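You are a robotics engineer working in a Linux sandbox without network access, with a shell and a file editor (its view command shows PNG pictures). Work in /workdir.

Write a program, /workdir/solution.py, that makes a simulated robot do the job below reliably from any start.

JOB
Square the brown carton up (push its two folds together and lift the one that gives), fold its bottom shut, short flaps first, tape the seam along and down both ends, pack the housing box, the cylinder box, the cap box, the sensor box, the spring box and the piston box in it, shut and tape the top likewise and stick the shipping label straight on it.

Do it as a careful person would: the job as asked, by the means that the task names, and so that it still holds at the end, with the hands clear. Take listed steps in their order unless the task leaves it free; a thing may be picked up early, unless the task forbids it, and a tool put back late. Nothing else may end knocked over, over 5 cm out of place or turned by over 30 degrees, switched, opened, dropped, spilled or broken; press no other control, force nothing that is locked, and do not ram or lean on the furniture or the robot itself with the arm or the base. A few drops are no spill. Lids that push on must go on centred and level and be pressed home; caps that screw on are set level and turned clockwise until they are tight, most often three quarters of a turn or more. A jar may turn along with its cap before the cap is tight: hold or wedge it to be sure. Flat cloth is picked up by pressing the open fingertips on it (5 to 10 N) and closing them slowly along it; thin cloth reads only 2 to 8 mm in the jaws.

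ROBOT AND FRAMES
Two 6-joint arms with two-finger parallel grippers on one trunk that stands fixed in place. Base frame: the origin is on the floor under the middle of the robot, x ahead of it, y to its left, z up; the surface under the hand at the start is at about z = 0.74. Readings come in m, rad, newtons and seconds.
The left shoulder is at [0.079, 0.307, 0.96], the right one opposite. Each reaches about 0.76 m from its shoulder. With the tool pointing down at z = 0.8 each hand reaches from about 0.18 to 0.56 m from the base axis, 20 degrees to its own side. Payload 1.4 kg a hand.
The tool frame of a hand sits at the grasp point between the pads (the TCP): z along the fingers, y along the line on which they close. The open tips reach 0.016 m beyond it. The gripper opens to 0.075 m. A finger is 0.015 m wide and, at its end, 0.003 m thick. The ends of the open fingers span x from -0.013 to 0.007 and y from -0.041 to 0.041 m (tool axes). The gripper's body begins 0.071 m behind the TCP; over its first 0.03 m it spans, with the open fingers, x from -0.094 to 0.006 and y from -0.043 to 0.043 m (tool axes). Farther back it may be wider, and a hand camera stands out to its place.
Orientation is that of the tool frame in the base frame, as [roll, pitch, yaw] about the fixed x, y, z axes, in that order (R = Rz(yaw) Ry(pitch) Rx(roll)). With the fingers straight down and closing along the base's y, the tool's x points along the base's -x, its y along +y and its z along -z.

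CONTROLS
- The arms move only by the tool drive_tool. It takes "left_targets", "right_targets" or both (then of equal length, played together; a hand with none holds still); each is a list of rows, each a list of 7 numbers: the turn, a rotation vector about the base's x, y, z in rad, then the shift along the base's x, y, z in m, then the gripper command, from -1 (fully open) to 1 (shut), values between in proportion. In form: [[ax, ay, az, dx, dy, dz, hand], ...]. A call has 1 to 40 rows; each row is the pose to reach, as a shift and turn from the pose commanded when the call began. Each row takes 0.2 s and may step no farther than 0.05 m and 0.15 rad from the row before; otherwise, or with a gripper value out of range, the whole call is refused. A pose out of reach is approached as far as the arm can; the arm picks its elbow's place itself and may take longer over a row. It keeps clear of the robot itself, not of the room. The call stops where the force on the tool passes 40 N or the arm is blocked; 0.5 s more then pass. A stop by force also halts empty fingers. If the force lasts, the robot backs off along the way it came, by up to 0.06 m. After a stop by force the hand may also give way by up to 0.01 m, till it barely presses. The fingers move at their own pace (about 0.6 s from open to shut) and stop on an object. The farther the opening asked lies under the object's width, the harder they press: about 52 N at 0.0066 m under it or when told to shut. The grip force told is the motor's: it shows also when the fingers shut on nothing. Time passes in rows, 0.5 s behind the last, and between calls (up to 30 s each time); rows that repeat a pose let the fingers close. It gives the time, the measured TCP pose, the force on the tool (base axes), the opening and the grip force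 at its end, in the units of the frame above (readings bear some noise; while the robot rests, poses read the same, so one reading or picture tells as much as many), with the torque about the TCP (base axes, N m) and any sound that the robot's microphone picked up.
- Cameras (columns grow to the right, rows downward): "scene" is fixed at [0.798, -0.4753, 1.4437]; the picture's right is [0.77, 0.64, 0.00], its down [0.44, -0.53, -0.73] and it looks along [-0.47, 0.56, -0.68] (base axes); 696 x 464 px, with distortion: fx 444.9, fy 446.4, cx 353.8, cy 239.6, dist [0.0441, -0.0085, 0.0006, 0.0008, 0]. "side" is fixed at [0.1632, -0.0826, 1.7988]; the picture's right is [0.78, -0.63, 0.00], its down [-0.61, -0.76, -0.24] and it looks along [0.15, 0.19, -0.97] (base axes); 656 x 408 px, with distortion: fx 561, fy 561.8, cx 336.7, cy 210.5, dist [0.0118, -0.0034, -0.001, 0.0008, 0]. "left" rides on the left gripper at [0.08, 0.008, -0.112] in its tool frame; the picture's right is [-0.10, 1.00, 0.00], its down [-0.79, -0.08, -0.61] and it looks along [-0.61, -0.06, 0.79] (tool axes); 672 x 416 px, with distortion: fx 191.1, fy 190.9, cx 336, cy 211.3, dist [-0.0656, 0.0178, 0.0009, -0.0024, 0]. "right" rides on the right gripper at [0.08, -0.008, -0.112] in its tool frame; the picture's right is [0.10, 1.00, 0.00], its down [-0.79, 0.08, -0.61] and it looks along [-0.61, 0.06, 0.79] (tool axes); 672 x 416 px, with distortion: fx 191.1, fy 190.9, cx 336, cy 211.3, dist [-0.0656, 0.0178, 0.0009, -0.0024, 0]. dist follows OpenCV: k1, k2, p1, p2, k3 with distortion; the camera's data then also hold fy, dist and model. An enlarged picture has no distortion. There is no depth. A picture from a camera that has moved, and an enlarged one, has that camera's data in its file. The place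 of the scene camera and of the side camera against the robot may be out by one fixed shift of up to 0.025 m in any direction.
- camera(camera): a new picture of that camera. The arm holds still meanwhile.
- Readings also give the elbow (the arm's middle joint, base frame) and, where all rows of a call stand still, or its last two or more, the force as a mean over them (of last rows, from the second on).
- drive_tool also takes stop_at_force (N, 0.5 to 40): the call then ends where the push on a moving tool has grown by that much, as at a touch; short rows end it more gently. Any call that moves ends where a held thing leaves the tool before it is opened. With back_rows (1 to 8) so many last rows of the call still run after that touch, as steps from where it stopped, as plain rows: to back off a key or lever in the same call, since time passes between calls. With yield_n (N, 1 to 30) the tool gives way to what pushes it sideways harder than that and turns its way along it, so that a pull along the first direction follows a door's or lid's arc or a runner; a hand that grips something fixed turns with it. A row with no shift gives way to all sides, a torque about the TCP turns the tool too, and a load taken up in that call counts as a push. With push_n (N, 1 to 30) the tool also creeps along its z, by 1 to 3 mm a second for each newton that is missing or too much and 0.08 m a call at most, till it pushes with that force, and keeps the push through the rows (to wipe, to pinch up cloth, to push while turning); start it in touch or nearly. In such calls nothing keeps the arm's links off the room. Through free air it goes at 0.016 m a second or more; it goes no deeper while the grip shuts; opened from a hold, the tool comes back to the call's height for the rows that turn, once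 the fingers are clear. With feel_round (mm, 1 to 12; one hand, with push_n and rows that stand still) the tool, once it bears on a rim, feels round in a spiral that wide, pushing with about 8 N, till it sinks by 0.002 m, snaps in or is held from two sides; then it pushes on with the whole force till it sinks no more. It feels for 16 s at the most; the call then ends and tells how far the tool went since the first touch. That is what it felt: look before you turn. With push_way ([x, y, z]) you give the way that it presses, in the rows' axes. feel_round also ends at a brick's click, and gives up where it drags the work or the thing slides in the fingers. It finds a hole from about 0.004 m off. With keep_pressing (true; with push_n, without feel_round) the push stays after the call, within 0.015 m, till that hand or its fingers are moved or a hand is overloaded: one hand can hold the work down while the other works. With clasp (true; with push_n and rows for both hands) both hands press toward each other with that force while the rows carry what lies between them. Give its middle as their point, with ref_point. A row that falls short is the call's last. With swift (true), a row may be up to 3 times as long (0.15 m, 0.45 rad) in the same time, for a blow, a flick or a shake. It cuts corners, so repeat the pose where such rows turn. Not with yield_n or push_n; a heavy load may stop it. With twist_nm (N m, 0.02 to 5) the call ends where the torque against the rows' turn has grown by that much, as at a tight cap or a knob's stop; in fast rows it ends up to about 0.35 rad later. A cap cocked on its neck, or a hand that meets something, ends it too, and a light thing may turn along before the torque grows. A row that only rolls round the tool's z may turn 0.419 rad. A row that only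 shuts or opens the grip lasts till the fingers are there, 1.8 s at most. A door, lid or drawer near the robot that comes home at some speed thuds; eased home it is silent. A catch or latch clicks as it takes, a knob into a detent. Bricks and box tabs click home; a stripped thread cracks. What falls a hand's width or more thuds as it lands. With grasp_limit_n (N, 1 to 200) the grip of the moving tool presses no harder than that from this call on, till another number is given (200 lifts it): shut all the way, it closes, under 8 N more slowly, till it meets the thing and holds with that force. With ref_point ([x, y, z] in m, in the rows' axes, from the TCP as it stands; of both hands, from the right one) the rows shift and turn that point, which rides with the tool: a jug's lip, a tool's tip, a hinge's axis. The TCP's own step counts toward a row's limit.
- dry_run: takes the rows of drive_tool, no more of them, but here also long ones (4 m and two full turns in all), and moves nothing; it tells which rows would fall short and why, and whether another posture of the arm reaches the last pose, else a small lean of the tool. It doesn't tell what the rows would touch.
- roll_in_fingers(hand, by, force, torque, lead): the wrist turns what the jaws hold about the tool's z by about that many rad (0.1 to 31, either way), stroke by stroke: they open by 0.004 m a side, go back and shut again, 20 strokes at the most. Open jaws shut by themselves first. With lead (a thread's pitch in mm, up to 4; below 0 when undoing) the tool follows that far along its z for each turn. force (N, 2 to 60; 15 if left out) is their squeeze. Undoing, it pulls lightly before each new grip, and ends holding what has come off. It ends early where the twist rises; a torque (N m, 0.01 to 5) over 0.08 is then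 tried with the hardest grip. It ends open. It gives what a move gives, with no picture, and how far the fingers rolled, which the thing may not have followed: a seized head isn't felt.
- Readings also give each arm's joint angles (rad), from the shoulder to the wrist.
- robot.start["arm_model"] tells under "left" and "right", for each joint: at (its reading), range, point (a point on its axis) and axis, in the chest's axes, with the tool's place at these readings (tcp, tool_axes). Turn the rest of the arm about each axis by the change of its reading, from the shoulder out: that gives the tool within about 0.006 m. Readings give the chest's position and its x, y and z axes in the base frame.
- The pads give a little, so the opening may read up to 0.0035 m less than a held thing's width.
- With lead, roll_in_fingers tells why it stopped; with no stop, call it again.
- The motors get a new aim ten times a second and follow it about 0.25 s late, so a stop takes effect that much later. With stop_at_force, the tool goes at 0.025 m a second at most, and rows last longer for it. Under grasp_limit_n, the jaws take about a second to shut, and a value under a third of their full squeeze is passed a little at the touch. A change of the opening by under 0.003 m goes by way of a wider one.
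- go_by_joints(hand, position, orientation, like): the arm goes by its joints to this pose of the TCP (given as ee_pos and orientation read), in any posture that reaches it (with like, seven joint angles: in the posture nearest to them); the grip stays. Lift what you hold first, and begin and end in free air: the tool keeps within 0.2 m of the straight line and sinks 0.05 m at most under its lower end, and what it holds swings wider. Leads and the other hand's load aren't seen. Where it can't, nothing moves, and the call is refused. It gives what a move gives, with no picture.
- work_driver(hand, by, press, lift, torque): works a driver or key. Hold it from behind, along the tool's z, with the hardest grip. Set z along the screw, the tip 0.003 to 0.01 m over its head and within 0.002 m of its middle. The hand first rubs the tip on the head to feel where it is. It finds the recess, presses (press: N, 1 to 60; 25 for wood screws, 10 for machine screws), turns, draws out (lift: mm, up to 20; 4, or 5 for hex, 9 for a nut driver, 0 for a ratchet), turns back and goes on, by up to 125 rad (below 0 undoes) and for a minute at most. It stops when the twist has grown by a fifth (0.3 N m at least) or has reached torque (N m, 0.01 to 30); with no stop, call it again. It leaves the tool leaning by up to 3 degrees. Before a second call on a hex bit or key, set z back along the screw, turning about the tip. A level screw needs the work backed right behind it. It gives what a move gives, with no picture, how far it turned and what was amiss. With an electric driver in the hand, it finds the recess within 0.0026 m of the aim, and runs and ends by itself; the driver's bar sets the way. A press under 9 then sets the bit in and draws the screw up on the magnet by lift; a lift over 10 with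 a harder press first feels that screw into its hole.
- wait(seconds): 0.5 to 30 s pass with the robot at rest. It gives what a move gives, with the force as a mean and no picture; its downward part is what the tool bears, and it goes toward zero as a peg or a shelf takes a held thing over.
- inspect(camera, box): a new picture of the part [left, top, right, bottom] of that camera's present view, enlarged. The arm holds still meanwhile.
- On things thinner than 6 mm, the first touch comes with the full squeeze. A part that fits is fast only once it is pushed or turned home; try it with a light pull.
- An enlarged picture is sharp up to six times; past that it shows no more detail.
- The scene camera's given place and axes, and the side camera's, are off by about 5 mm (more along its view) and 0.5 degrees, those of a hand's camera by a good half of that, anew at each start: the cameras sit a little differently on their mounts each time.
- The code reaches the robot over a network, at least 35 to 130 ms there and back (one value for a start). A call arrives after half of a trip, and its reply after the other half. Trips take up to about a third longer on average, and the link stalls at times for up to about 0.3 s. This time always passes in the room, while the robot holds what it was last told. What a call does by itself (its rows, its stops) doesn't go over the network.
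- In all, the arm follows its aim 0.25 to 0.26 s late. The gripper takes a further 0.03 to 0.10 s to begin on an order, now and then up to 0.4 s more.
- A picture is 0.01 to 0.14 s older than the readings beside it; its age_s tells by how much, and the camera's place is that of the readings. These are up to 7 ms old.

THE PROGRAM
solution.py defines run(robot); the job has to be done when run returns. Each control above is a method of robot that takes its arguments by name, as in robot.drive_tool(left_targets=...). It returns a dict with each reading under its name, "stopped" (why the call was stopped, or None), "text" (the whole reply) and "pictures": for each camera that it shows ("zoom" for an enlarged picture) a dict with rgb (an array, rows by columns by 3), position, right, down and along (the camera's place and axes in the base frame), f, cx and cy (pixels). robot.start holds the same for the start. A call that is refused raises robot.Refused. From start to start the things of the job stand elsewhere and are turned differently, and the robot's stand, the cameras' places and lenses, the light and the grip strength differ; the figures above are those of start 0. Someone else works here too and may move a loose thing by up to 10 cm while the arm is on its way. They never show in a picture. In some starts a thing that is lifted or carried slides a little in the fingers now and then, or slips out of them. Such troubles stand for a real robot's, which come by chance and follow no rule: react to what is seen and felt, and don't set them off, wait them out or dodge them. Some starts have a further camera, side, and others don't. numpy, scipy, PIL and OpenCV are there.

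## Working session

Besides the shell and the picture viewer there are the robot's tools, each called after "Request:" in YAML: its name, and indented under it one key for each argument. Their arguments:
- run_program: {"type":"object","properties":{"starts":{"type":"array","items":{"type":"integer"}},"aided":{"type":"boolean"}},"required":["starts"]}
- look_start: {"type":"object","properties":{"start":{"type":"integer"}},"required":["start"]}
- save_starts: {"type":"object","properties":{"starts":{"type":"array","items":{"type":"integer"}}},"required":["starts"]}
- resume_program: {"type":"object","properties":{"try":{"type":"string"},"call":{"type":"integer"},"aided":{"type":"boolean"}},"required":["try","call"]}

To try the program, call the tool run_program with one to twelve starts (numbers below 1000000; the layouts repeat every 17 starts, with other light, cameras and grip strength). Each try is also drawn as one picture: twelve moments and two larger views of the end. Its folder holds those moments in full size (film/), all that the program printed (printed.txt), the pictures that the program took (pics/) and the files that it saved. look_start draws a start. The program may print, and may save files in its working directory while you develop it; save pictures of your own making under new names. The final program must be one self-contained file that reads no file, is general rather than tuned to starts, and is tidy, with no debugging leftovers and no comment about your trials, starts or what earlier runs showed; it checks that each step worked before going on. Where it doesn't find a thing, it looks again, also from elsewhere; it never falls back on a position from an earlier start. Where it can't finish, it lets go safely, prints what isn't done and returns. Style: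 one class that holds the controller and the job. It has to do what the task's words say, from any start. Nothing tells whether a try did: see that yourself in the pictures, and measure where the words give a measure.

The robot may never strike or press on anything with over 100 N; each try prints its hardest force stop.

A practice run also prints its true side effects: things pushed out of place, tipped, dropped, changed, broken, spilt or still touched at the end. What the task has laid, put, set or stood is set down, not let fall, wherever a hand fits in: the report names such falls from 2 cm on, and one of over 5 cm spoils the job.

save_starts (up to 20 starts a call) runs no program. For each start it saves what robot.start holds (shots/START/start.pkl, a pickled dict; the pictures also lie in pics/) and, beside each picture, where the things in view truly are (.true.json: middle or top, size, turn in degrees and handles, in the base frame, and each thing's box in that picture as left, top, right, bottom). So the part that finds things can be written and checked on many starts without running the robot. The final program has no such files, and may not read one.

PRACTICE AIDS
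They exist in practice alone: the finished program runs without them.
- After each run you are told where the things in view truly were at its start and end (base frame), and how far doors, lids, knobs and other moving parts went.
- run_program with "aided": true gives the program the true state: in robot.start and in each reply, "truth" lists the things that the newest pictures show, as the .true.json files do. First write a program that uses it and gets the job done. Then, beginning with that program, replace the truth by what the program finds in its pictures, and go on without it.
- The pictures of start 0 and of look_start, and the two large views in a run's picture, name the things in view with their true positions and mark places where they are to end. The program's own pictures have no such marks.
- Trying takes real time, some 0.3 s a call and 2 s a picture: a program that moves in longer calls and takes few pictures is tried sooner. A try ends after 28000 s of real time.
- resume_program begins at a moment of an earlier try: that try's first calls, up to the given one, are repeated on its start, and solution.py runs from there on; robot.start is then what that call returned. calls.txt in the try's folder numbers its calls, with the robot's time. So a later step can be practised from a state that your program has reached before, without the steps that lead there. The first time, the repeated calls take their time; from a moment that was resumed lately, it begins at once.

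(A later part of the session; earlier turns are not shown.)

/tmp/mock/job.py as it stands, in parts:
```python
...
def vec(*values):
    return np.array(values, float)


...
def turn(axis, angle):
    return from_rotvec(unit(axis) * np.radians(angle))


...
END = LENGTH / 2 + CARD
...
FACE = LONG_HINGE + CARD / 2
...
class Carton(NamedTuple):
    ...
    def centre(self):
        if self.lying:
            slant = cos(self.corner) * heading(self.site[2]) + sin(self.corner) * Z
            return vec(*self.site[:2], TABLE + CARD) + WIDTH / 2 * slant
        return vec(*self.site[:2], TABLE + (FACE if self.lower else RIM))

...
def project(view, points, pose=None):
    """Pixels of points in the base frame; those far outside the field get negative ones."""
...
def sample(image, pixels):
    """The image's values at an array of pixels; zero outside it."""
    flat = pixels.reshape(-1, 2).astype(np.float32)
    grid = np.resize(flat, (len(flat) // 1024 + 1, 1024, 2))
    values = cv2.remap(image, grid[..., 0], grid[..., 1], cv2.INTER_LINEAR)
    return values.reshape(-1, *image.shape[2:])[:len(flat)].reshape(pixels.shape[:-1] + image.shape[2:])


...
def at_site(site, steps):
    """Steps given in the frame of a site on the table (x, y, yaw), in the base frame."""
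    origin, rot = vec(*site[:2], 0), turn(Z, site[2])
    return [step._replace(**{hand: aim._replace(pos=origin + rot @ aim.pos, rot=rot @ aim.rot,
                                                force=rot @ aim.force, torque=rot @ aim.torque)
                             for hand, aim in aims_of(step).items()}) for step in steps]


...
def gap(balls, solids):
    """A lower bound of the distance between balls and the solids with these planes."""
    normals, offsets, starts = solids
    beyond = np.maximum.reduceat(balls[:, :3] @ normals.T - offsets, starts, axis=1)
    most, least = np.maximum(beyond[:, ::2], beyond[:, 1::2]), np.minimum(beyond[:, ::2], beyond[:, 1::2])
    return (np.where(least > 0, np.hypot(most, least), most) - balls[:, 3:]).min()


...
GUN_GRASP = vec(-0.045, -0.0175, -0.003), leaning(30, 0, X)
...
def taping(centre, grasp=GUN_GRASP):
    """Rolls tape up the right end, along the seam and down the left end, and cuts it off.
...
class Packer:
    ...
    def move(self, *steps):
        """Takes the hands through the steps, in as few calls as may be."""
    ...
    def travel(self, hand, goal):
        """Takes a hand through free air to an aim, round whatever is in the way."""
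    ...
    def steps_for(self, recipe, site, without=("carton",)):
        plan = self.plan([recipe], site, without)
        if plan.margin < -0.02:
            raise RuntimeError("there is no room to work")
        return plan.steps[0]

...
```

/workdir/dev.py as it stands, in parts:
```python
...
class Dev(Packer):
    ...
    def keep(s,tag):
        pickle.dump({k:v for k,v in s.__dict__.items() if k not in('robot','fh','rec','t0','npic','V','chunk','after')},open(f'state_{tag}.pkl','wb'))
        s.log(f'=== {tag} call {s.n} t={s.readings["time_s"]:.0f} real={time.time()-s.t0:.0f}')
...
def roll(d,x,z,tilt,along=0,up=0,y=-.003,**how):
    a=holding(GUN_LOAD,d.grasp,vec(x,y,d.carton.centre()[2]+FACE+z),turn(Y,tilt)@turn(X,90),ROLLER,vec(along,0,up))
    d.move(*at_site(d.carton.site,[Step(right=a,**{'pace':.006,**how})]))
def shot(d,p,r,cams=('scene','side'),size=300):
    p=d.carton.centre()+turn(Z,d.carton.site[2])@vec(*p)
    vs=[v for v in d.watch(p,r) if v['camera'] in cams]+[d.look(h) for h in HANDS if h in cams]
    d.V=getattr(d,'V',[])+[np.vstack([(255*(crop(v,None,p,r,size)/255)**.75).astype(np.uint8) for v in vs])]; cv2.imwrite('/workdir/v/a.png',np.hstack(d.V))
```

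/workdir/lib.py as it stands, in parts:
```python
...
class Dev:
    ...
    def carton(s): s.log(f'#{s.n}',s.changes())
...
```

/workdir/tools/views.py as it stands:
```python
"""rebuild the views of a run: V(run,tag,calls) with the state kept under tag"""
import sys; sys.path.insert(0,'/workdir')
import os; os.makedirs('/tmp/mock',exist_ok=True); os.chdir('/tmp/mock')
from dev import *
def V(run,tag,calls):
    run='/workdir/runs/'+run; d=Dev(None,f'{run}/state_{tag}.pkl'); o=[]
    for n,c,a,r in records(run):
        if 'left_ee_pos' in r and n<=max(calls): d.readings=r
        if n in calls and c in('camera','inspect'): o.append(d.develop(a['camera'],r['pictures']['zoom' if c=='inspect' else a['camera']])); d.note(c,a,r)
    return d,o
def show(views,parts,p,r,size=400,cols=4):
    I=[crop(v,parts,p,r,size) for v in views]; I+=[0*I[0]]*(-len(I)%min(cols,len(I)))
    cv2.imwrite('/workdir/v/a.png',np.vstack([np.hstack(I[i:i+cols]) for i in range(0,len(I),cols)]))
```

Request:
resume_program:
  try: "054_start22"
  call: 136
  aided: true

```text
start 22: the program ran to its end; ended at 476 s after 32 calls; force stops 0; side effects: pk carton back bottom is still touched; pk gun is still touched; picture: runs/055_start22/film.png
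truly, at the start (base frame, m): housing box middle [0.559, 0.381, 0.763], turned -103.0 degrees; brown carton inside top [0.429, 0.017, 0.818], turned -93.0 degrees; cylinder box middle [0.526, 0.255, 0.765], turned -108.0 degrees; cap box middle [0.482, 0.401, 0.766], turned -106.0 degrees; sensor box middle [0.449, 0.275, 0.761], turned -102.0 degrees; spring box middle [0.411, 0.42, 0.762], turned -101.0 degrees; piston box middle [0.378, 0.294, 0.763], turned -107.0 degrees; shipping label middle [0.593, -0.413, 0.815], turned -107.0 degrees; brown carton back bottom flap middle [0.376, -0.13, 0.751], turned to 0.0 degrees (shut 90.0, open 0.0); brown carton front bottom flap middle [0.385, 0.019, 0.742], turned to 0.0 degrees (shut 90.0, open 0.0); brown carton left bottom flap middle [0.391, 0.054, 0.748], turned to 0.0 degrees (shut 90.0, open 0.0); brown carton back wall middle [0.459, -0.135, 0.751], turned to 178.0 degrees (shut 90.0, open 0.0); brown carton left wall middle [0.47, 0.049, 0.748], turned to 2.0 degrees (shut 90.0, open 0.0); order board middle [0.46, 0.337, 0.744], turned -105.0 degrees; brown carton back top flap middle [0.543, -0.14, 0.751], turned to 0.0 degrees (shut 90.0, open 0.0); brown carton front top flap middle [0.552, 0.009, 0.742], turned to 0.0 degrees (shut 90.0, open 0.0)
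truly, at the end (base frame, m): brown carton middle [0.341, -0.141, 0.861], turned -41.0 degrees; housing box middle [0.559, 0.381, 0.763], turned -103.0 degrees; brown carton inside top [0.392, -0.083, 0.901], turned -41.0 degrees; cylinder box middle [0.526, 0.255, 0.765], turned -108.0 degrees; cap box middle [0.482, 0.401, 0.766], turned -106.0 degrees; sensor box middle [0.449, 0.275, 0.761], turned -102.0 degrees; spring box middle [0.411, 0.42, 0.762], turned -101.0 degrees; piston box middle [0.378, 0.294, 0.763], turned -107.0 degrees; shipping label middle [0.593, -0.413, 0.815], turned -107.0 degrees; brown carton back bottom flap middle [0.422, -0.058, 0.907], turned to 90.4 degrees (shut 90.0, open 0.0); brown carton back wall middle [0.447, -0.029, 0.861], turned to 92.5 degrees (shut 90.0, open 0.0); red tape gun middle [0.415, -0.109, 1.158], turned -44.0 degrees; brown carton left bottom flap middle [0.337, -0.037, 0.899], turned to 96.0 degrees (shut 90.0, open 0.0); brown carton right bottom flap middle [0.45, -0.132, 0.899], turned to 95.9 degrees (shut 90.0, open 0.0); brown carton front bottom flap middle [0.366, -0.112, 0.907], turned to 90.5 degrees (shut 90.0, open 0.0); brown carton left wall middle [0.31, -0.011, 0.861], turned to 87.5 degrees (shut 90.0, open 0.0)
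truly, parts that move: brown carton back bottom flap turns from 90 (shut) to 0 (open) degrees: 0 at the start, 0 to 90.4 on the way, 90.4 at the end; brown carton front bottom flap turns from 90 (shut) to 0 (open) degrees: 0 at the start, 0 to 90.6 on the way, 90.5 at the end; brown carton left bottom flap turns from 90 (shut) to 0 (open) degrees: 0 at the start, 0 to 100.8 on the way, 96 at the end; brown carton back wall turns from 90 (shut) to 0 (open) degrees: 178 at the start, 92.5 to 178 on the way, 92.5 at the end; brown carton left wall turns from 90 (shut) to 0 (open) degrees: 2 at the start, 2 to 87.5 on the way, 87.5 at the end; brown carton back top flap turns from 90 (shut) to 0 (open) degrees: 0 at the start, 0 to 0 on the way, 0 at the end; brown carton front top flap turns from 90 (shut) to 0 (open) degrees: 0 at the start, 0 to 0 on the way, 0 at the end; brown carton left top flap turns from 90 (shut) to 0 (open) degrees: 1.1 at the start, 1.1 to 1.1 on the way, 1.1 at the end
```

```bash
cd /workdir && cut -c1-150 runs/055_start22/log.txt
```

```text
   plan taping. m3  1s
#137  tilt80 ax[0 -1] aim[155 -3 30] is[155 -1 33] true-est[2 0 -2]
#138  tilt89 ax[0 0] aim[125 -3 -48] is[118 -4 -49] true-est[4 -1 0]
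#139 rip tilt89 ax[0 0] aim[126 -3 -20] is[119 -4 -21] true-est[4 -1 -1]
#140  tilt89 ax[0 -1] aim[126 -3 -2] is[116 3 7] true-est[4 -1 0]
#142 gun[518 -198 1056 -24 90]
#143  tilt93 ax[2 -1] aim[123 -3 7] is[87 1 17] true-est[2 0 -1]
#144  tilt93 ax[2 0] aim[117 -3 12] is[79 -2 17] true-est[2 0 -1]
#145  tilt92 ax[2 0] aim[105 -3 13] is[74 -3 17] true-est[2 0 0]
#148 rip tilt88 ax[1 0] aim[95 -3 12] is[78 -3 15] true-est[0 0 0]
#149 rip tilt78 ax[0 0] aim[40 -3 12] is[40 -1 14] true-est[1 1 1]
#150  tilt78 ax[0 0] aim[40 -3 12] is[38 -1 14] true-est[1 1 1]
#151 rip, rip, rip, rip, rip tilt58 ax[0 0] aim[-45 -3 12] is[-46 -2 11] true-est[0 2 3]
#152 rip, rip, rip tilt36 ax[0 0] aim[-105 -3 12] is[-111 0 9] true-est[-1 3 2]
#155  tilt29 ax[-1 0] aim[-116 -3 8] is[-110 -6 10] true-est[-1 3 2]
#156  tilt25 ax[-2 2] aim[-124 -3 -2] is[-100 -17 10] true-est[-1 2 2]
#157  tilt22 ax[-4 1] aim[-126 -3 -20] is[-88 -25 9] true-est[-1 3 2]
#158  tilt18 ax[-6 2] aim[-126 -3 -45] is[-73 -35 7] true-est[-2 2 3]
#159  tilt13 ax[-8 2] aim[-126 -3 -70] is[-60 -48 4] true-est[-2 2 6]
#162  tilt24 ax[-8 2] aim[-125 -3 -70] is[-42 -47 5] true-est[-2 2 6]
#163  tilt36 ax[-8 0] aim[-126 -3 -70] is[-22 -39 5] true-est[-1 1 6]
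#164 snap, rip tilt54 ax[-4 -8] aim[-146 -3 -60] is[-96 20 10] true-est[2 1 5]
#165 rip tilt62 ax[-1 -1] aim[-156 -3 60] is[-154 -1 61] true-est[-3 3 1]
#166 snap tilt62 ax[0 0] aim[50 -3 100] is[51 0 103] true-est[0 1 1]
```

View /workdir/v/a.png

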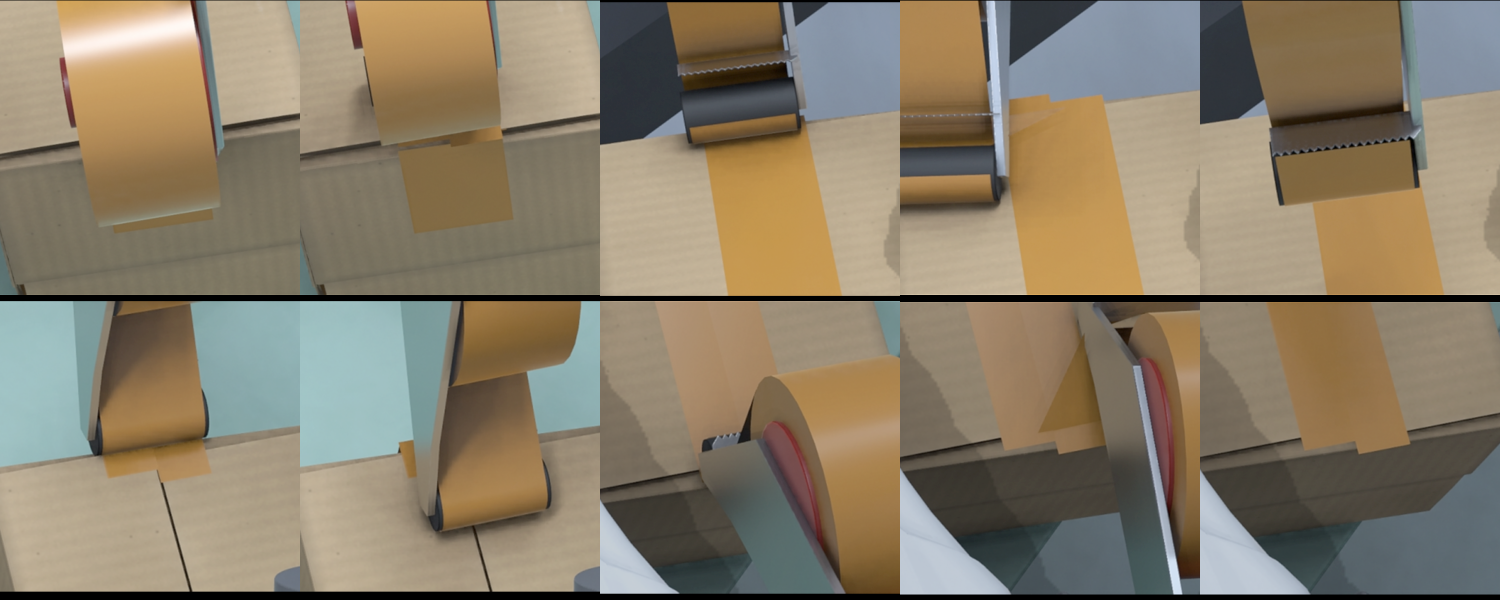

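```bash
cd /workdir && cat > solution.py <<'E'
import sys; sys.path.insert(0,'/workdir')
from dev import *
def run(robot):
    d=Dev(robot,'/workdir/runs/054_start22/state_take_gun.pkl'); d.after=d.roller
    c,site=d.carton.centre()[2],d.carton.site
    d.grasp=GUN_GRASP[0]+vec(-.0036,.0007,.0039),GUN_GRASP[1]
    S=at_site(site,d.steps_for(taping(c,d.grasp),site)); d.travel('right',S[0].right); d.move(*S[1:3]); o=END+.012
    roll(d,o,-.02,88,-4,1); roll(d,o,-.002,88,-3.5,2); roll(d,o-.005,.008,88,-1.8,.5); roll(d,.108,.012,88,-.7,-1.5)
    roll(d,.095,.012,86,-.5,-4); roll(d,.04,.012,78,-.5,-4)
    d.move(*[s for s in S[1:-1] if not s.right])
    roll(d,-.045,.012,58,-.5,-4); roll(d,-.1,.012,33,-.5,-4); d.keep('far')
    roll(d,-.116,.01,30,-.5,-2.5); roll(d,-.124,.002,30,0,-1.5); roll(d,-o,-.008,30,1.5,-1.5); roll(d,-o,-.02,30,4,-1); shot(d,(-.11,0,.02),.07); roll(d,-o,-.045,30,4,-1);  roll(d,-o,-.07,30,4,-1); shot(d,(-.11,0,.02),.07)
    roll(d,-o,-.07,42,4,-1); roll(d,-o,-.07,55,4,-1); roll(d,-o-.02,-.06,62); roll(d,-o-.03,.06,62,pace=.015); roll(d,.05,.1,62,pace=.03); shot(d,(-.11,0,.02),.07); shot(d,(.11,0,.02),.07)
E
```

```text
(no output)
```

Request:
resume_program:
  try: "054_start22"
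  call: 136
  aided: true

```text
start 22: the program ran to its end; ended at 476 s after 30 calls; force stops 0; side effects: pk carton back bottom is still touched; pk gun is still touched; picture: runs/056_start22/film.png
truly, at the start (base frame, m): housing box middle [0.559, 0.381, 0.763], turned -103.0 degrees; brown carton inside top [0.429, 0.017, 0.818], turned -93.0 degrees; cylinder box middle [0.526, 0.255, 0.765], turned -108.0 degrees; cap box middle [0.482, 0.401, 0.766], turned -106.0 degrees; sensor box middle [0.449, 0.275, 0.761], turned -102.0 degrees; spring box middle [0.411, 0.42, 0.762], turned -101.0 degrees; piston box middle [0.378, 0.294, 0.763], turned -107.0 degrees; shipping label middle [0.593, -0.413, 0.815], turned -107.0 degrees; brown carton back bottom flap middle [0.376, -0.13, 0.751], turned to 0.0 degrees (shut 90.0, open 0.0); brown carton front bottom flap middle [0.385, 0.019, 0.742], turned to 0.0 degrees (shut 90.0, open 0.0); brown carton left bottom flap middle [0.391, 0.054, 0.748], turned to 0.0 degrees (shut 90.0, open 0.0); brown carton back wall middle [0.459, -0.135, 0.751], turned to 178.0 degrees (shut 90.0, open 0.0); brown carton left wall middle [0.47, 0.049, 0.748], turned to 2.0 degrees (shut 90.0, open 0.0); order board middle [0.46, 0.337, 0.744], turned -105.0 degrees; brown carton back top flap middle [0.543, -0.14, 0.751], turned to 0.0 degrees (shut 90.0, open 0.0); brown carton front top flap middle [0.552, 0.009, 0.742], turned to 0.0 degrees (shut 90.0, open 0.0)
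truly, at the end (base frame, m): brown carton middle [0.342, -0.142, 0.861], turned -41.0 degrees; housing box middle [0.559, 0.381, 0.763], turned -103.0 degrees; brown carton inside top [0.392, -0.084, 0.901], turned -41.0 degrees; cylinder box middle [0.526, 0.255, 0.765], turned -108.0 degrees; cap box middle [0.482, 0.401, 0.766], turned -106.0 degrees; sensor box middle [0.449, 0.275, 0.761], turned -102.0 degrees; spring box middle [0.411, 0.42, 0.762], turned -101.0 degrees; piston box middle [0.378, 0.294, 0.763], turned -107.0 degrees; shipping label middle [0.593, -0.413, 0.815], turned -107.0 degrees; brown carton back bottom flap middle [0.422, -0.058, 0.907], turned to 90.5 degrees (shut 90.0, open 0.0); brown carton back wall middle [0.447, -0.03, 0.861], turned to 92.4 degrees (shut 90.0, open 0.0); red tape gun middle [0.415, -0.108, 1.158], turned -43.0 degrees; brown carton left bottom flap middle [0.338, -0.038, 0.899], turned to 96.0 degrees (shut 90.0, open 0.0); brown carton right bottom flap middle [0.451, -0.133, 0.899], turned to 95.9 degrees (shut 90.0, open 0.0); brown carton front bottom flap middle [0.367, -0.113, 0.907], turned to 90.4 degrees (shut 90.0, open 0.0); brown carton left wall middle [0.31, -0.012, 0.861], turned to 87.6 degrees (shut 90.0, open 0.0)
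truly, parts that move: brown carton back bottom flap turns from 90 (shut) to 0 (open) degrees: 0 at the start, 0 to 90.5 on the way, 90.5 at the end; brown carton front bottom flap turns from 90 (shut) to 0 (open) degrees: 0 at the start, 0 to 90.6 on the way, 90.4 at the end; brown carton left bottom flap turns from 90 (shut) to 0 (open) degrees: 0 at the start, 0 to 100.8 on the way, 96 at the end; brown carton back wall turns from 90 (shut) to 0 (open) degrees: 178 at the start, 92.4 to 178 on the way, 92.4 at the end; brown carton left wall turns from 90 (shut) to 0 (open) degrees: 2 at the start, 2 to 87.6 on the way, 87.6 at the end; brown carton back top flap turns from 90 (shut) to 0 (open) degrees: 0 at the start, 0 to 0 on the way, 0 at the end; brown carton front top flap turns from 90 (shut) to 0 (open) degrees: 0 at the start, 0 to 0 on the way, 0 at the end; brown carton left top flap turns from 90 (shut) to 0 (open) degrees: 1.1 at the start, 1.1 to 1.1 on the way, 1.1 at the end
```

```bash
cd /workdir && cut -c1-150 runs/056_start22/log.txt
```

```text
   plan taping. m3  1s
#137  tilt80 ax[0 -1] aim[155 -3 30] is[155 0 34] true-est[1 -1 -1]
#138  tilt89 ax[0 0] aim[125 -3 -48] is[119 -5 -50] true-est[3 -1 0]
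#139 rip tilt89 ax[0 0] aim[126 -3 -20] is[119 -5 -19] true-est[4 0 -1]
#140  tilt89 ax[0 -1] aim[126 -3 -2] is[119 0 3] true-est[4 -1 0]
#141  tilt89 ax[1 -1] aim[120 -3 8] is[113 0 15] true-est[2 0 -1]
#142  tilt87 ax[0 0] aim[108 -3 12] is[112 -2 14] true-est[2 0 0]
#143 rip tilt84 ax[-2 1] aim[95 -3 12] is[116 -8 7] true-est[3 -1 0]
#144 rip, rip tilt78 ax[0 -1] aim[40 -3 12] is[39 -1 13] true-est[1 0 2]
#145  tilt78 ax[0 -1] aim[40 -3 12] is[37 0 13] true-est[2 1 1]
#146 rip, rip, rip, rip, rip tilt58 ax[0 0] aim[-45 -3 12] is[-46 -3 11] true-est[0 1 3]
#147 rip, rip, rip tilt34 ax[0 0] aim[-100 -3 12] is[-106 0 9] true-est[-1 2 3]
=== far call 147 t=458 real=42
#148  tilt33 ax[0 -1] aim[-116 -3 10] is[-126 2 -1] true-est[-3 2 1]
#149  tilt32 ax[1 0] aim[-124 -3 2] is[-133 2 -8] true-est[-1 3 0]
#150  tilt31 ax[0 0] aim[-126 -3 -8] is[-128 -3 -17] true-est[-3 2 1]
#151  tilt31 ax[0 0] aim[-126 -3 -20] is[-126 -4 -25] true-est[-4 2 0]
#154  tilt31 ax[0 0] aim[-126 -3 -45] is[-126 -3 -49] true-est[-4 2 0]
#155  tilt31 ax[0 0] aim[-126 -3 -70] is[-126 -3 -74] true-est[-3 2 1]
#158  tilt42 ax[-1 0] aim[-125 -3 -70] is[-125 -4 -73] true-est[-4 1 0]
#159  tilt55 ax[0 -2] aim[-126 -3 -70] is[-130 6 -62] true-est[-4 1 0]
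#160 snap tilt62 ax[0 -1] aim[-145 -3 -60] is[-148 0 -58] true-est[-2 2 1]
#161  tilt62 ax[0 0] aim[-156 -3 60] is[-157 0 60] true-est[-2 3 1]
#162  tilt62 ax[0 0] aim[50 -3 100] is[52 -1 103] true-est[-1 2 1]
```

View /workdir/v/a.png

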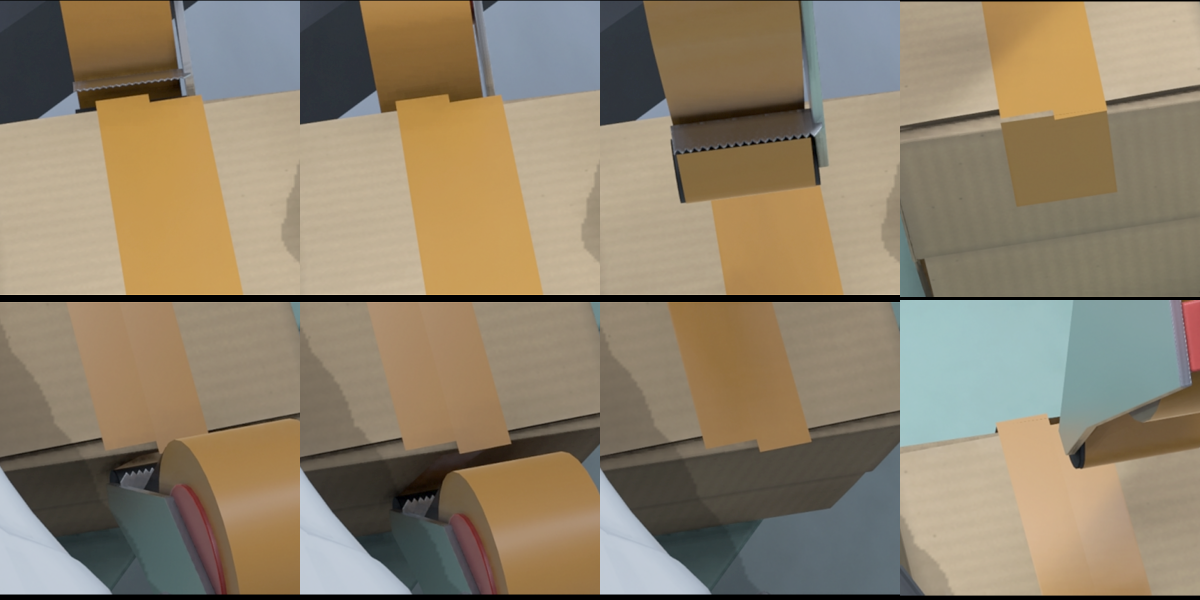

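```bash
cd /workdir
cat > solution.py <<'E'
import sys; sys.path.insert(0,'/workdir')
from dev import *
def run(robot):
    d=Dev(robot,'/workdir/runs/054_start22/state_take_gun.pkl'); d.after=d.roller
    c,site=d.carton.centre()[2],d.carton.site
    d.grasp=GUN_GRASP[0]+vec(-.0036,.0007,.0039),GUN_GRASP[1]
    S=at_site(site,d.steps_for(taping(c,d.grasp),site)); d.travel('right',S[0].right); d.move(*S[1:3]); o=END+.012
    roll(d,o,-.002,88,-3.5,2); roll(d,o-.005,.008,88,-2.3,.5); roll(d,.106,.012,88,-1.2,-1.5)
    roll(d,.095,.012,88,-1,-4)
    for x,t in((.065,97),(.035,107),(.005,117),(-.025,125)):
        roll(d,x+.03,.012,t,-.5,-4); roll(d,x,.012,t,-.5,-4); shot(d,(x+.02,0,.05),.07,size=250)
    roll(d,-.025,.06,100); roll(d,.2,.08,80,pace=.03); shot(d,(.04,0,.05),.1,size=250)
E
```

```text
(no output)
```

Request:
resume_program:
  try: "054_start22"
  call: 136
  aided: true

```text
start 22: the program ran to its end; ended at 457 s after 26 calls; force stops 0; side effects: pk carton back bottom is still touched; pk carton front bottom is still touched; pk gun is still touched; picture: runs/057_start22/film.png
truly, at the start (base frame, m): housing box middle [0.559, 0.381, 0.763], turned -103.0 degrees; brown carton inside top [0.429, 0.017, 0.818], turned -93.0 degrees; cylinder box middle [0.526, 0.255, 0.765], turned -108.0 degrees; cap box middle [0.482, 0.401, 0.766], turned -106.0 degrees; sensor box middle [0.449, 0.275, 0.761], turned -102.0 degrees; spring box middle [0.411, 0.42, 0.762], turned -101.0 degrees; piston box middle [0.378, 0.294, 0.763], turned -107.0 degrees; shipping label middle [0.593, -0.413, 0.815], turned -107.0 degrees; brown carton back bottom flap middle [0.376, -0.13, 0.751], turned to 0.0 degrees (shut 90.0, open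 0.0); brown carton front bottom flap middle [0.385, 0.019, 0.742], turned to 0.0 degrees (shut 90.0, open 0.0); brown carton left bottom flap middle [0.391, 0.054, 0.748], turned to 0.0 degrees (shut 90.0, open 0.0); brown carton back wall middle [0.459, -0.135, 0.751], turned to 178.0 degrees (shut 90.0, open 0.0); brown carton left wall middle [0.47, 0.049, 0.748], turned to 2.0 degrees (shut 90.0, open 0.0); order board middle [0.46, 0.337, 0.744], turned -105.0 degrees; brown carton back top flap middle [0.543, -0.14, 0.751], turned to 0.0 degrees (shut 90.0, open 0.0); brown carton front top flap middle [0.552, 0.009, 0.742], turned to 0.0 degrees (shut 90.0, open 0.0)
truly, at the end (base frame, m): brown carton middle [0.339, -0.143, 0.861], turned -41.0 degrees; housing box middle [0.559, 0.381, 0.763], turned -103.0 degrees; brown carton inside top [0.389, -0.085, 0.901], turned -41.0 degrees; cylinder box middle [0.526, 0.255, 0.765], turned -108.0 degrees; cap box middle [0.482, 0.401, 0.766], turned -106.0 degrees; sensor box middle [0.449, 0.275, 0.761], turned -102.0 degrees; spring box middle [0.411, 0.42, 0.762], turned -101.0 degrees; piston box middle [0.378, 0.294, 0.763], turned -107.0 degrees; shipping label middle [0.593, -0.413, 0.815], turned -107.0 degrees; brown carton left bottom flap middle [0.335, -0.04, 0.896], turned to 100.8 degrees (shut 90.0, open 0.0); brown carton left wall middle [0.308, -0.014, 0.861], turned to 87.5 degrees (shut 90.0, open 0.0); red tape gun middle [0.563, -0.241, 1.132], turned -48.0 degrees; brown carton back bottom flap middle [0.419, -0.061, 0.907], turned to 90.3 degrees (shut 90.0, open 0.0); brown carton front bottom flap middle [0.364, -0.114, 0.907], turned to 90.6 degrees (shut 90.0, open 0.0); brown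 carton back wall middle [0.445, -0.032, 0.861], turned to 92.5 degrees (shut 90.0, open 0.0); brown carton left top flap middle [0.308, -0.014, 0.781], turned to 1.1 degrees (shut 90.0, open 0.0)
truly, parts that move: brown carton back bottom flap turns from 90 (shut) to 0 (open) degrees: 0 at the start, 0 to 90.3 on the way, 90.3 at the end; brown carton front bottom flap turns from 90 (shut) to 0 (open) degrees: 0 at the start, 0 to 90.6 on the way, 90.6 at the end; brown carton left bottom flap turns from 90 (shut) to 0 (open) degrees: 0 at the start, 0 to 100.8 on the way, 100.8 at the end; brown carton back wall turns from 90 (shut) to 0 (open) degrees: 178 at the start, 92.5 to 178 on the way, 92.5 at the end; brown carton left wall turns from 90 (shut) to 0 (open) degrees: 2 at the start, 2 to 87.5 on the way, 87.5 at the end; brown carton back top flap turns from 90 (shut) to 0 (open) degrees: 0 at the start, 0 to 0 on the way, 0 at the end; brown carton front top flap turns from 90 (shut) to 0 (open) degrees: 0 at the start, 0 to 0 on the way, 0 at the end; brown carton left top flap turns from 90 (shut) to 0 (open) degrees: 1.1 at the start, 1.1 to 1.1 on the way, 1.1 at the end
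```

```bash
cd /workdir && cut -c1-150 runs/057_start22/log.txt
```

```text
   plan taping. m3  1s
#137  tilt80 ax[0 0] aim[155 -3 30] is[155 -2 33] true-est[1 -1 -1]
#138  tilt89 ax[0 0] aim[125 -3 -48] is[119 -4 -49] true-est[4 -1 0]
#139 rip, rip tilt89 ax[1 -2] aim[126 -3 -2] is[115 4 9] true-est[4 0 -1]
#140  tilt89 ax[1 -1] aim[120 -3 8] is[107 2 16] true-est[3 0 -1]
#141  tilt90 ax[1 -1] aim[106 -3 12] is[90 -1 16] true-est[2 0 -1]
#142 rip tilt90 ax[1 0] aim[95 -3 12] is[83 -2 15] true-est[2 0 1]
#143  tilt98 ax[1 -1] aim[95 -3 12] is[86 -1 16] true-est[0 1 0]
#144 rip tilt96 ax[0 -1] aim[65 -3 12] is[67 1 15] true-est[1 1 1]
#147  tilt107 ax[0 -1] aim[65 -3 12] is[66 1 16] true-est[0 1 0]
#148 rip tilt107 ax[0 -1] aim[35 -3 12] is[36 0 16] true-est[2 1 0]
#151  tilt117 ax[1 -1] aim[35 -3 12] is[33 -1 16] true-est[0 0 -1]
#152 rip tilt117 ax[0 -1] aim[5 -3 12] is[3 0 16] true-est[1 0 0]
#155  tilt125 ax[0 -1] aim[5 -3 12] is[4 -1 16] true-est[-1 2 -1]
#156 rip tilt125 ax[0 -1] aim[-25 -3 12] is[-27 -2 16] true-est[0 1 -1]
#159  tilt100 ax[0 0] aim[-25 -3 60] is[-25 -2 61] true-est[2 0 0]
#160 snap tilt80 ax[0 0] aim[200 -3 80] is[204 -3 79] true-est[0 1 -1]
```

View /workdir/v/a.png

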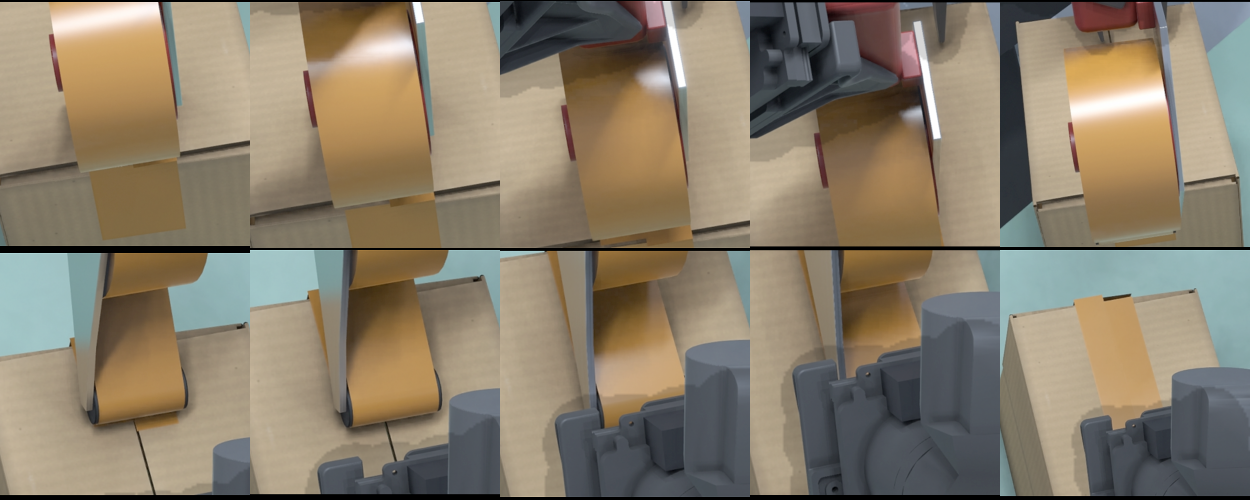

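```bash
cd /workdir && cat > solution.py <<'E'
import sys; sys.path.insert(0,'/workdir')
from dev import *
def run(robot):
    d=Dev(robot,'/workdir/runs/056_start22/state_far.pkl'); d.after=d.roller; o=END+.012
    S=lambda:shot(d,(-.11,0,.02),.07,('side',),250)
    roll(d,-.11,.011,32,0,-2.5); roll(d,-.118,.005,32,.8,-2); roll(d,-.122,-.002,32,1.5,-1.5); roll(d,-o,-.01,32,3,-1); roll(d,-o,-.025,32,4,-1); S()
    roll(d,-o,-.008,32,4,0); roll(d,-o,-.001,32,4,0); roll(d,-o,-.045,32,4,-1); roll(d,-o,-.06,32,7,-1); S()
    roll(d,-o-.02,-.05,65); roll(d,-o-.04,-.05,75); S()
    roll(d,-o-.01,-.015,30); roll(d,-o,-.015,30,4); roll(d,-o,-.06,30,4,-1); roll(d,-o-.02,-.05,65); roll(d,-o-.04,-.05,75); roll(d,-o-.03,.06,62,pace=.015); roll(d,.05,.1,62,pace=.03); S()
E
```

```text
(no output)
```

Request:
resume_program:
  try: "056_start22"
  call: 147
  aided: true

```text
start 22: the program ran to its end; ended at 491 s after 26 calls; force stops 0; side effects: pk carton back bottom is still touched; pk gun is still touched; picture: runs/058_start22/film.png
truly, at the start (base frame, m): housing box middle [0.559, 0.381, 0.763], turned -103.0 degrees; brown carton inside top [0.429, 0.017, 0.818], turned -93.0 degrees; cylinder box middle [0.526, 0.255, 0.765], turned -108.0 degrees; cap box middle [0.482, 0.401, 0.766], turned -106.0 degrees; sensor box middle [0.449, 0.275, 0.761], turned -102.0 degrees; spring box middle [0.411, 0.42, 0.762], turned -101.0 degrees; piston box middle [0.378, 0.294, 0.763], turned -107.0 degrees; shipping label middle [0.593, -0.413, 0.815], turned -107.0 degrees; brown carton back bottom flap middle [0.376, -0.13, 0.751], turned to 0.0 degrees (shut 90.0, open 0.0); brown carton front bottom flap middle [0.385, 0.019, 0.742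], turned to 0.0 degrees (shut 90.0, open 0.0); brown carton left bottom flap middle [0.391, 0.054, 0.748], turned to 0.0 degrees (shut 90.0, open 0.0); brown carton back wall middle [0.459, -0.135, 0.751], turned to 178.0 degrees (shut 90.0, open 0.0); brown carton left wall middle [0.47, 0.049, 0.748], turned to 2.0 degrees (shut 90.0, open 0.0); order board middle [0.46, 0.337, 0.744], turned -105.0 degrees; brown carton back top flap middle [0.543, -0.14, 0.751], turned to 0.0 degrees (shut 90.0, open 0.0); brown carton front top flap middle [0.552, 0.009, 0.742], turned to 0.0 degrees (shut 90.0, open 0.0)
truly, at the end (base frame, m): brown carton middle [0.341, -0.141, 0.861], turned -41.0 degrees; housing box middle [0.559, 0.381, 0.763], turned -103.0 degrees; brown carton inside top [0.391, -0.083, 0.901], turned -41.0 degrees; cylinder box middle [0.526, 0.255, 0.765], turned -108.0 degrees; cap box middle [0.482, 0.401, 0.766], turned -106.0 degrees; sensor box middle [0.449, 0.275, 0.761], turned -102.0 degrees; spring box middle [0.411, 0.42, 0.762], turned -101.0 degrees; piston box middle [0.378, 0.294, 0.763], turned -107.0 degrees; shipping label middle [0.593, -0.413, 0.815], turned -107.0 degrees; brown carton back bottom flap middle [0.421, -0.058, 0.907], turned to 90.5 degrees (shut 90.0, open 0.0); brown carton back wall middle [0.447, -0.029, 0.861], turned to 92.4 degrees (shut 90.0, open 0.0); red tape gun middle [0.415, -0.107, 1.157], turned -43.0 degrees; brown carton left bottom flap middle [0.337, -0.038, 0.899], turned to 96.0 degrees (shut 90.0, open 0.0); brown carton right bottom flap middle [0.45, -0.133, 0.899], turned to 95.9 degrees (shut 90.0, open 0.0); brown carton front bottom flap middle [0.366, -0.112, 0.907], turned to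 90.4 degrees (shut 90.0, open 0.0); brown carton left wall middle [0.31, -0.011, 0.861], turned to 87.6 degrees (shut 90.0, open 0.0)
truly, parts that move: brown carton back bottom flap turns from 90 (shut) to 0 (open) degrees: 0 at the start, 0 to 90.5 on the way, 90.5 at the end; brown carton front bottom flap turns from 90 (shut) to 0 (open) degrees: 0 at the start, 0 to 90.6 on the way, 90.4 at the end; brown carton left bottom flap turns from 90 (shut) to 0 (open) degrees: 0 at the start, 0 to 100.8 on the way, 96 at the end; brown carton back wall turns from 90 (shut) to 0 (open) degrees: 178 at the start, 92.4 to 178 on the way, 92.4 at the end; brown carton left wall turns from 90 (shut) to 0 (open) degrees: 2 at the start, 2 to 87.6 on the way, 87.6 at the end; brown carton back top flap turns from 90 (shut) to 0 (open) degrees: 0 at the start, 0 to 0 on the way, 0 at the end; brown carton front top flap turns from 90 (shut) to 0 (open) degrees: 0 at the start, 0 to 0 on the way, 0 at the end; brown carton left top flap turns from 90 (shut) to 0 (open) degrees: 1.1 at the start, 1.1 to 1.1 on the way, 1.1 at the end
```

```bash
cd /workdir && cut -c1-150 runs/058_start22/log.txt
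```

```text
#148  tilt32 ax[0 0] aim[-110 -3 11] is[-110 -2 10] true-est[-1 3 1]
#149  tilt31 ax[-1 0] aim[-118 -3 5] is[-111 -6 9] true-est[-2 2 2]
#150  tilt29 ax[-2 0] aim[-122 -3 -2] is[-107 -10 10] true-est[-2 2 2]
#151  tilt26 ax[-3 1] aim[-126 -3 -10] is[-97 -19 10] true-est[-2 3 2]
#152  tilt23 ax[-4 2] aim[-126 -3 -25] is[-82 -27 9] true-est[-3 2 3]
#155  tilt25 ax[-4 1] aim[-126 -3 -8] is[-91 -23 15] true-est[-3 3 1]
#156  tilt25 ax[-4 1] aim[-126 -3 -1] is[-91 -23 21] true-est[-3 2 1]
#157  tilt19 ax[-6 1] aim[-126 -3 -45] is[-71 -36 7] true-est[-2 2 4]
#158  tilt14 ax[-8 3] aim[-126 -3 -60] is[-52 -50 7] true-est[-3 2 3]
#161 rip tilt59 ax[-3 -8] aim[-146 -3 -50] is[-106 21 12] true-est[0 1 3]
#162  tilt75 ax[0 0] aim[-166 -3 -50] is[-167 -2 -50] true-est[-2 2 1]
#165  tilt31 ax[0 0] aim[-136 -3 -15] is[-138 -2 -16] true-est[-2 3 1]
#166 rip tilt30 ax[0 -1] aim[-126 -3 -15] is[-125 -3 -12] true-est[-5 2 -1]
#167 rip tilt30 ax[0 -1] aim[-126 -3 -60] is[-126 -3 -62] true-est[-3 1 0]
#168  tilt65 ax[0 -1] aim[-145 -3 -50] is[-146 0 -49] true-est[-2 2 0]
#169  tilt75 ax[0 -1] aim[-166 -3 -50] is[-168 1 -47] true-est[-2 2 1]
#170  tilt62 ax[0 -1] aim[-155 -3 60] is[-157 0 61] true-est[-2 3 1]
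#171 snap tilt62 ax[0 -1] aim[50 -3 100] is[51 1 102] true-est[-1 2 1]
```

View /workdir/v/a.png

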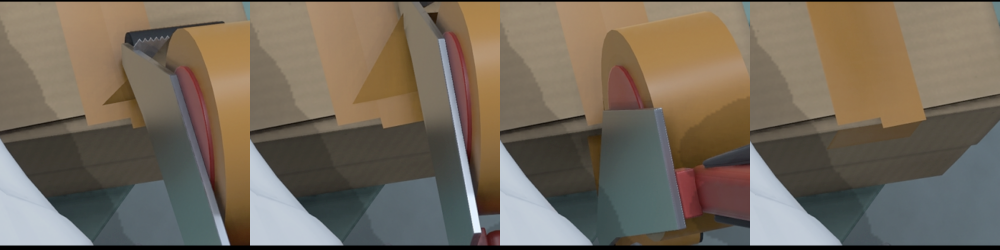

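```bash
cd /workdir && cat >> dev.py <<'E'
def unroll(d,views,c=None):
    """the seam's band, unrolled: left wall, top, right wall; best view of each"""
    c=c or d.carton; o=[]; R=turn(Z,c.site[2]); top=c.centre()+FACE*Z
    vv=np.arange(.06,-.06,-.001)[:,None,None]*Y
    for n,P in((-X,-END*X+np.arange(-.09,0,.001)[:,None]*Z),(Z,np.arange(-END,END,.001)[:,None]*X),(X,END*X-np.arange(0,.09,.001)[:,None]*Z)):
        Q=top+(P+vv)@R.T; m=Q.mean((0,1))
        v=max(views,key=lambda v:sample(v['free'],project(v,Q)).mean()**3*min(v['focal'][0],900)*((v['pose'][0]-m)@R@n)/np.linalg.norm(v['pose'][0]-m)**2)
        im=sample(v['rgb'],project(v,Q)); im=(im*150/np.median(im[...,0])).clip(0,255); im[:4,::10]=255; o+=[im,0*im[:,:2]]
    return np.hstack(o)[...,::-1].astype(np.uint8)
E
python - <<'E'
import sys; sys.path.insert(0,'/workdir/tools')
from views import *
import shutil; shutil.copy('/workdir/runs/056_start22/state_far.pkl','/workdir/runs/058_start22/')
d,vs=V('058_start22','far',[172,173]); cv2.imwrite('/workdir/v/a.png',cv2.resize(unroll(d,vs,d.carton._replace(site=vec(.398,-.085,-41))),None,fx=2,fy=2))
E
```

```text
/workdir/dev.py:135: RuntimeWarning: invalid value encountered in divide
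  im=sample(v['rgb'],project(v,Q)); im=(im*150/np.median(im[...,0])).clip(0,255); im[:4,::10]=255; o+=[im,0*im[:,:2]]
/workdir/dev.py:136: RuntimeWarning: invalid value encountered in cast
  return np.hstack(o)[...,::-1].astype(np.uint8)
```

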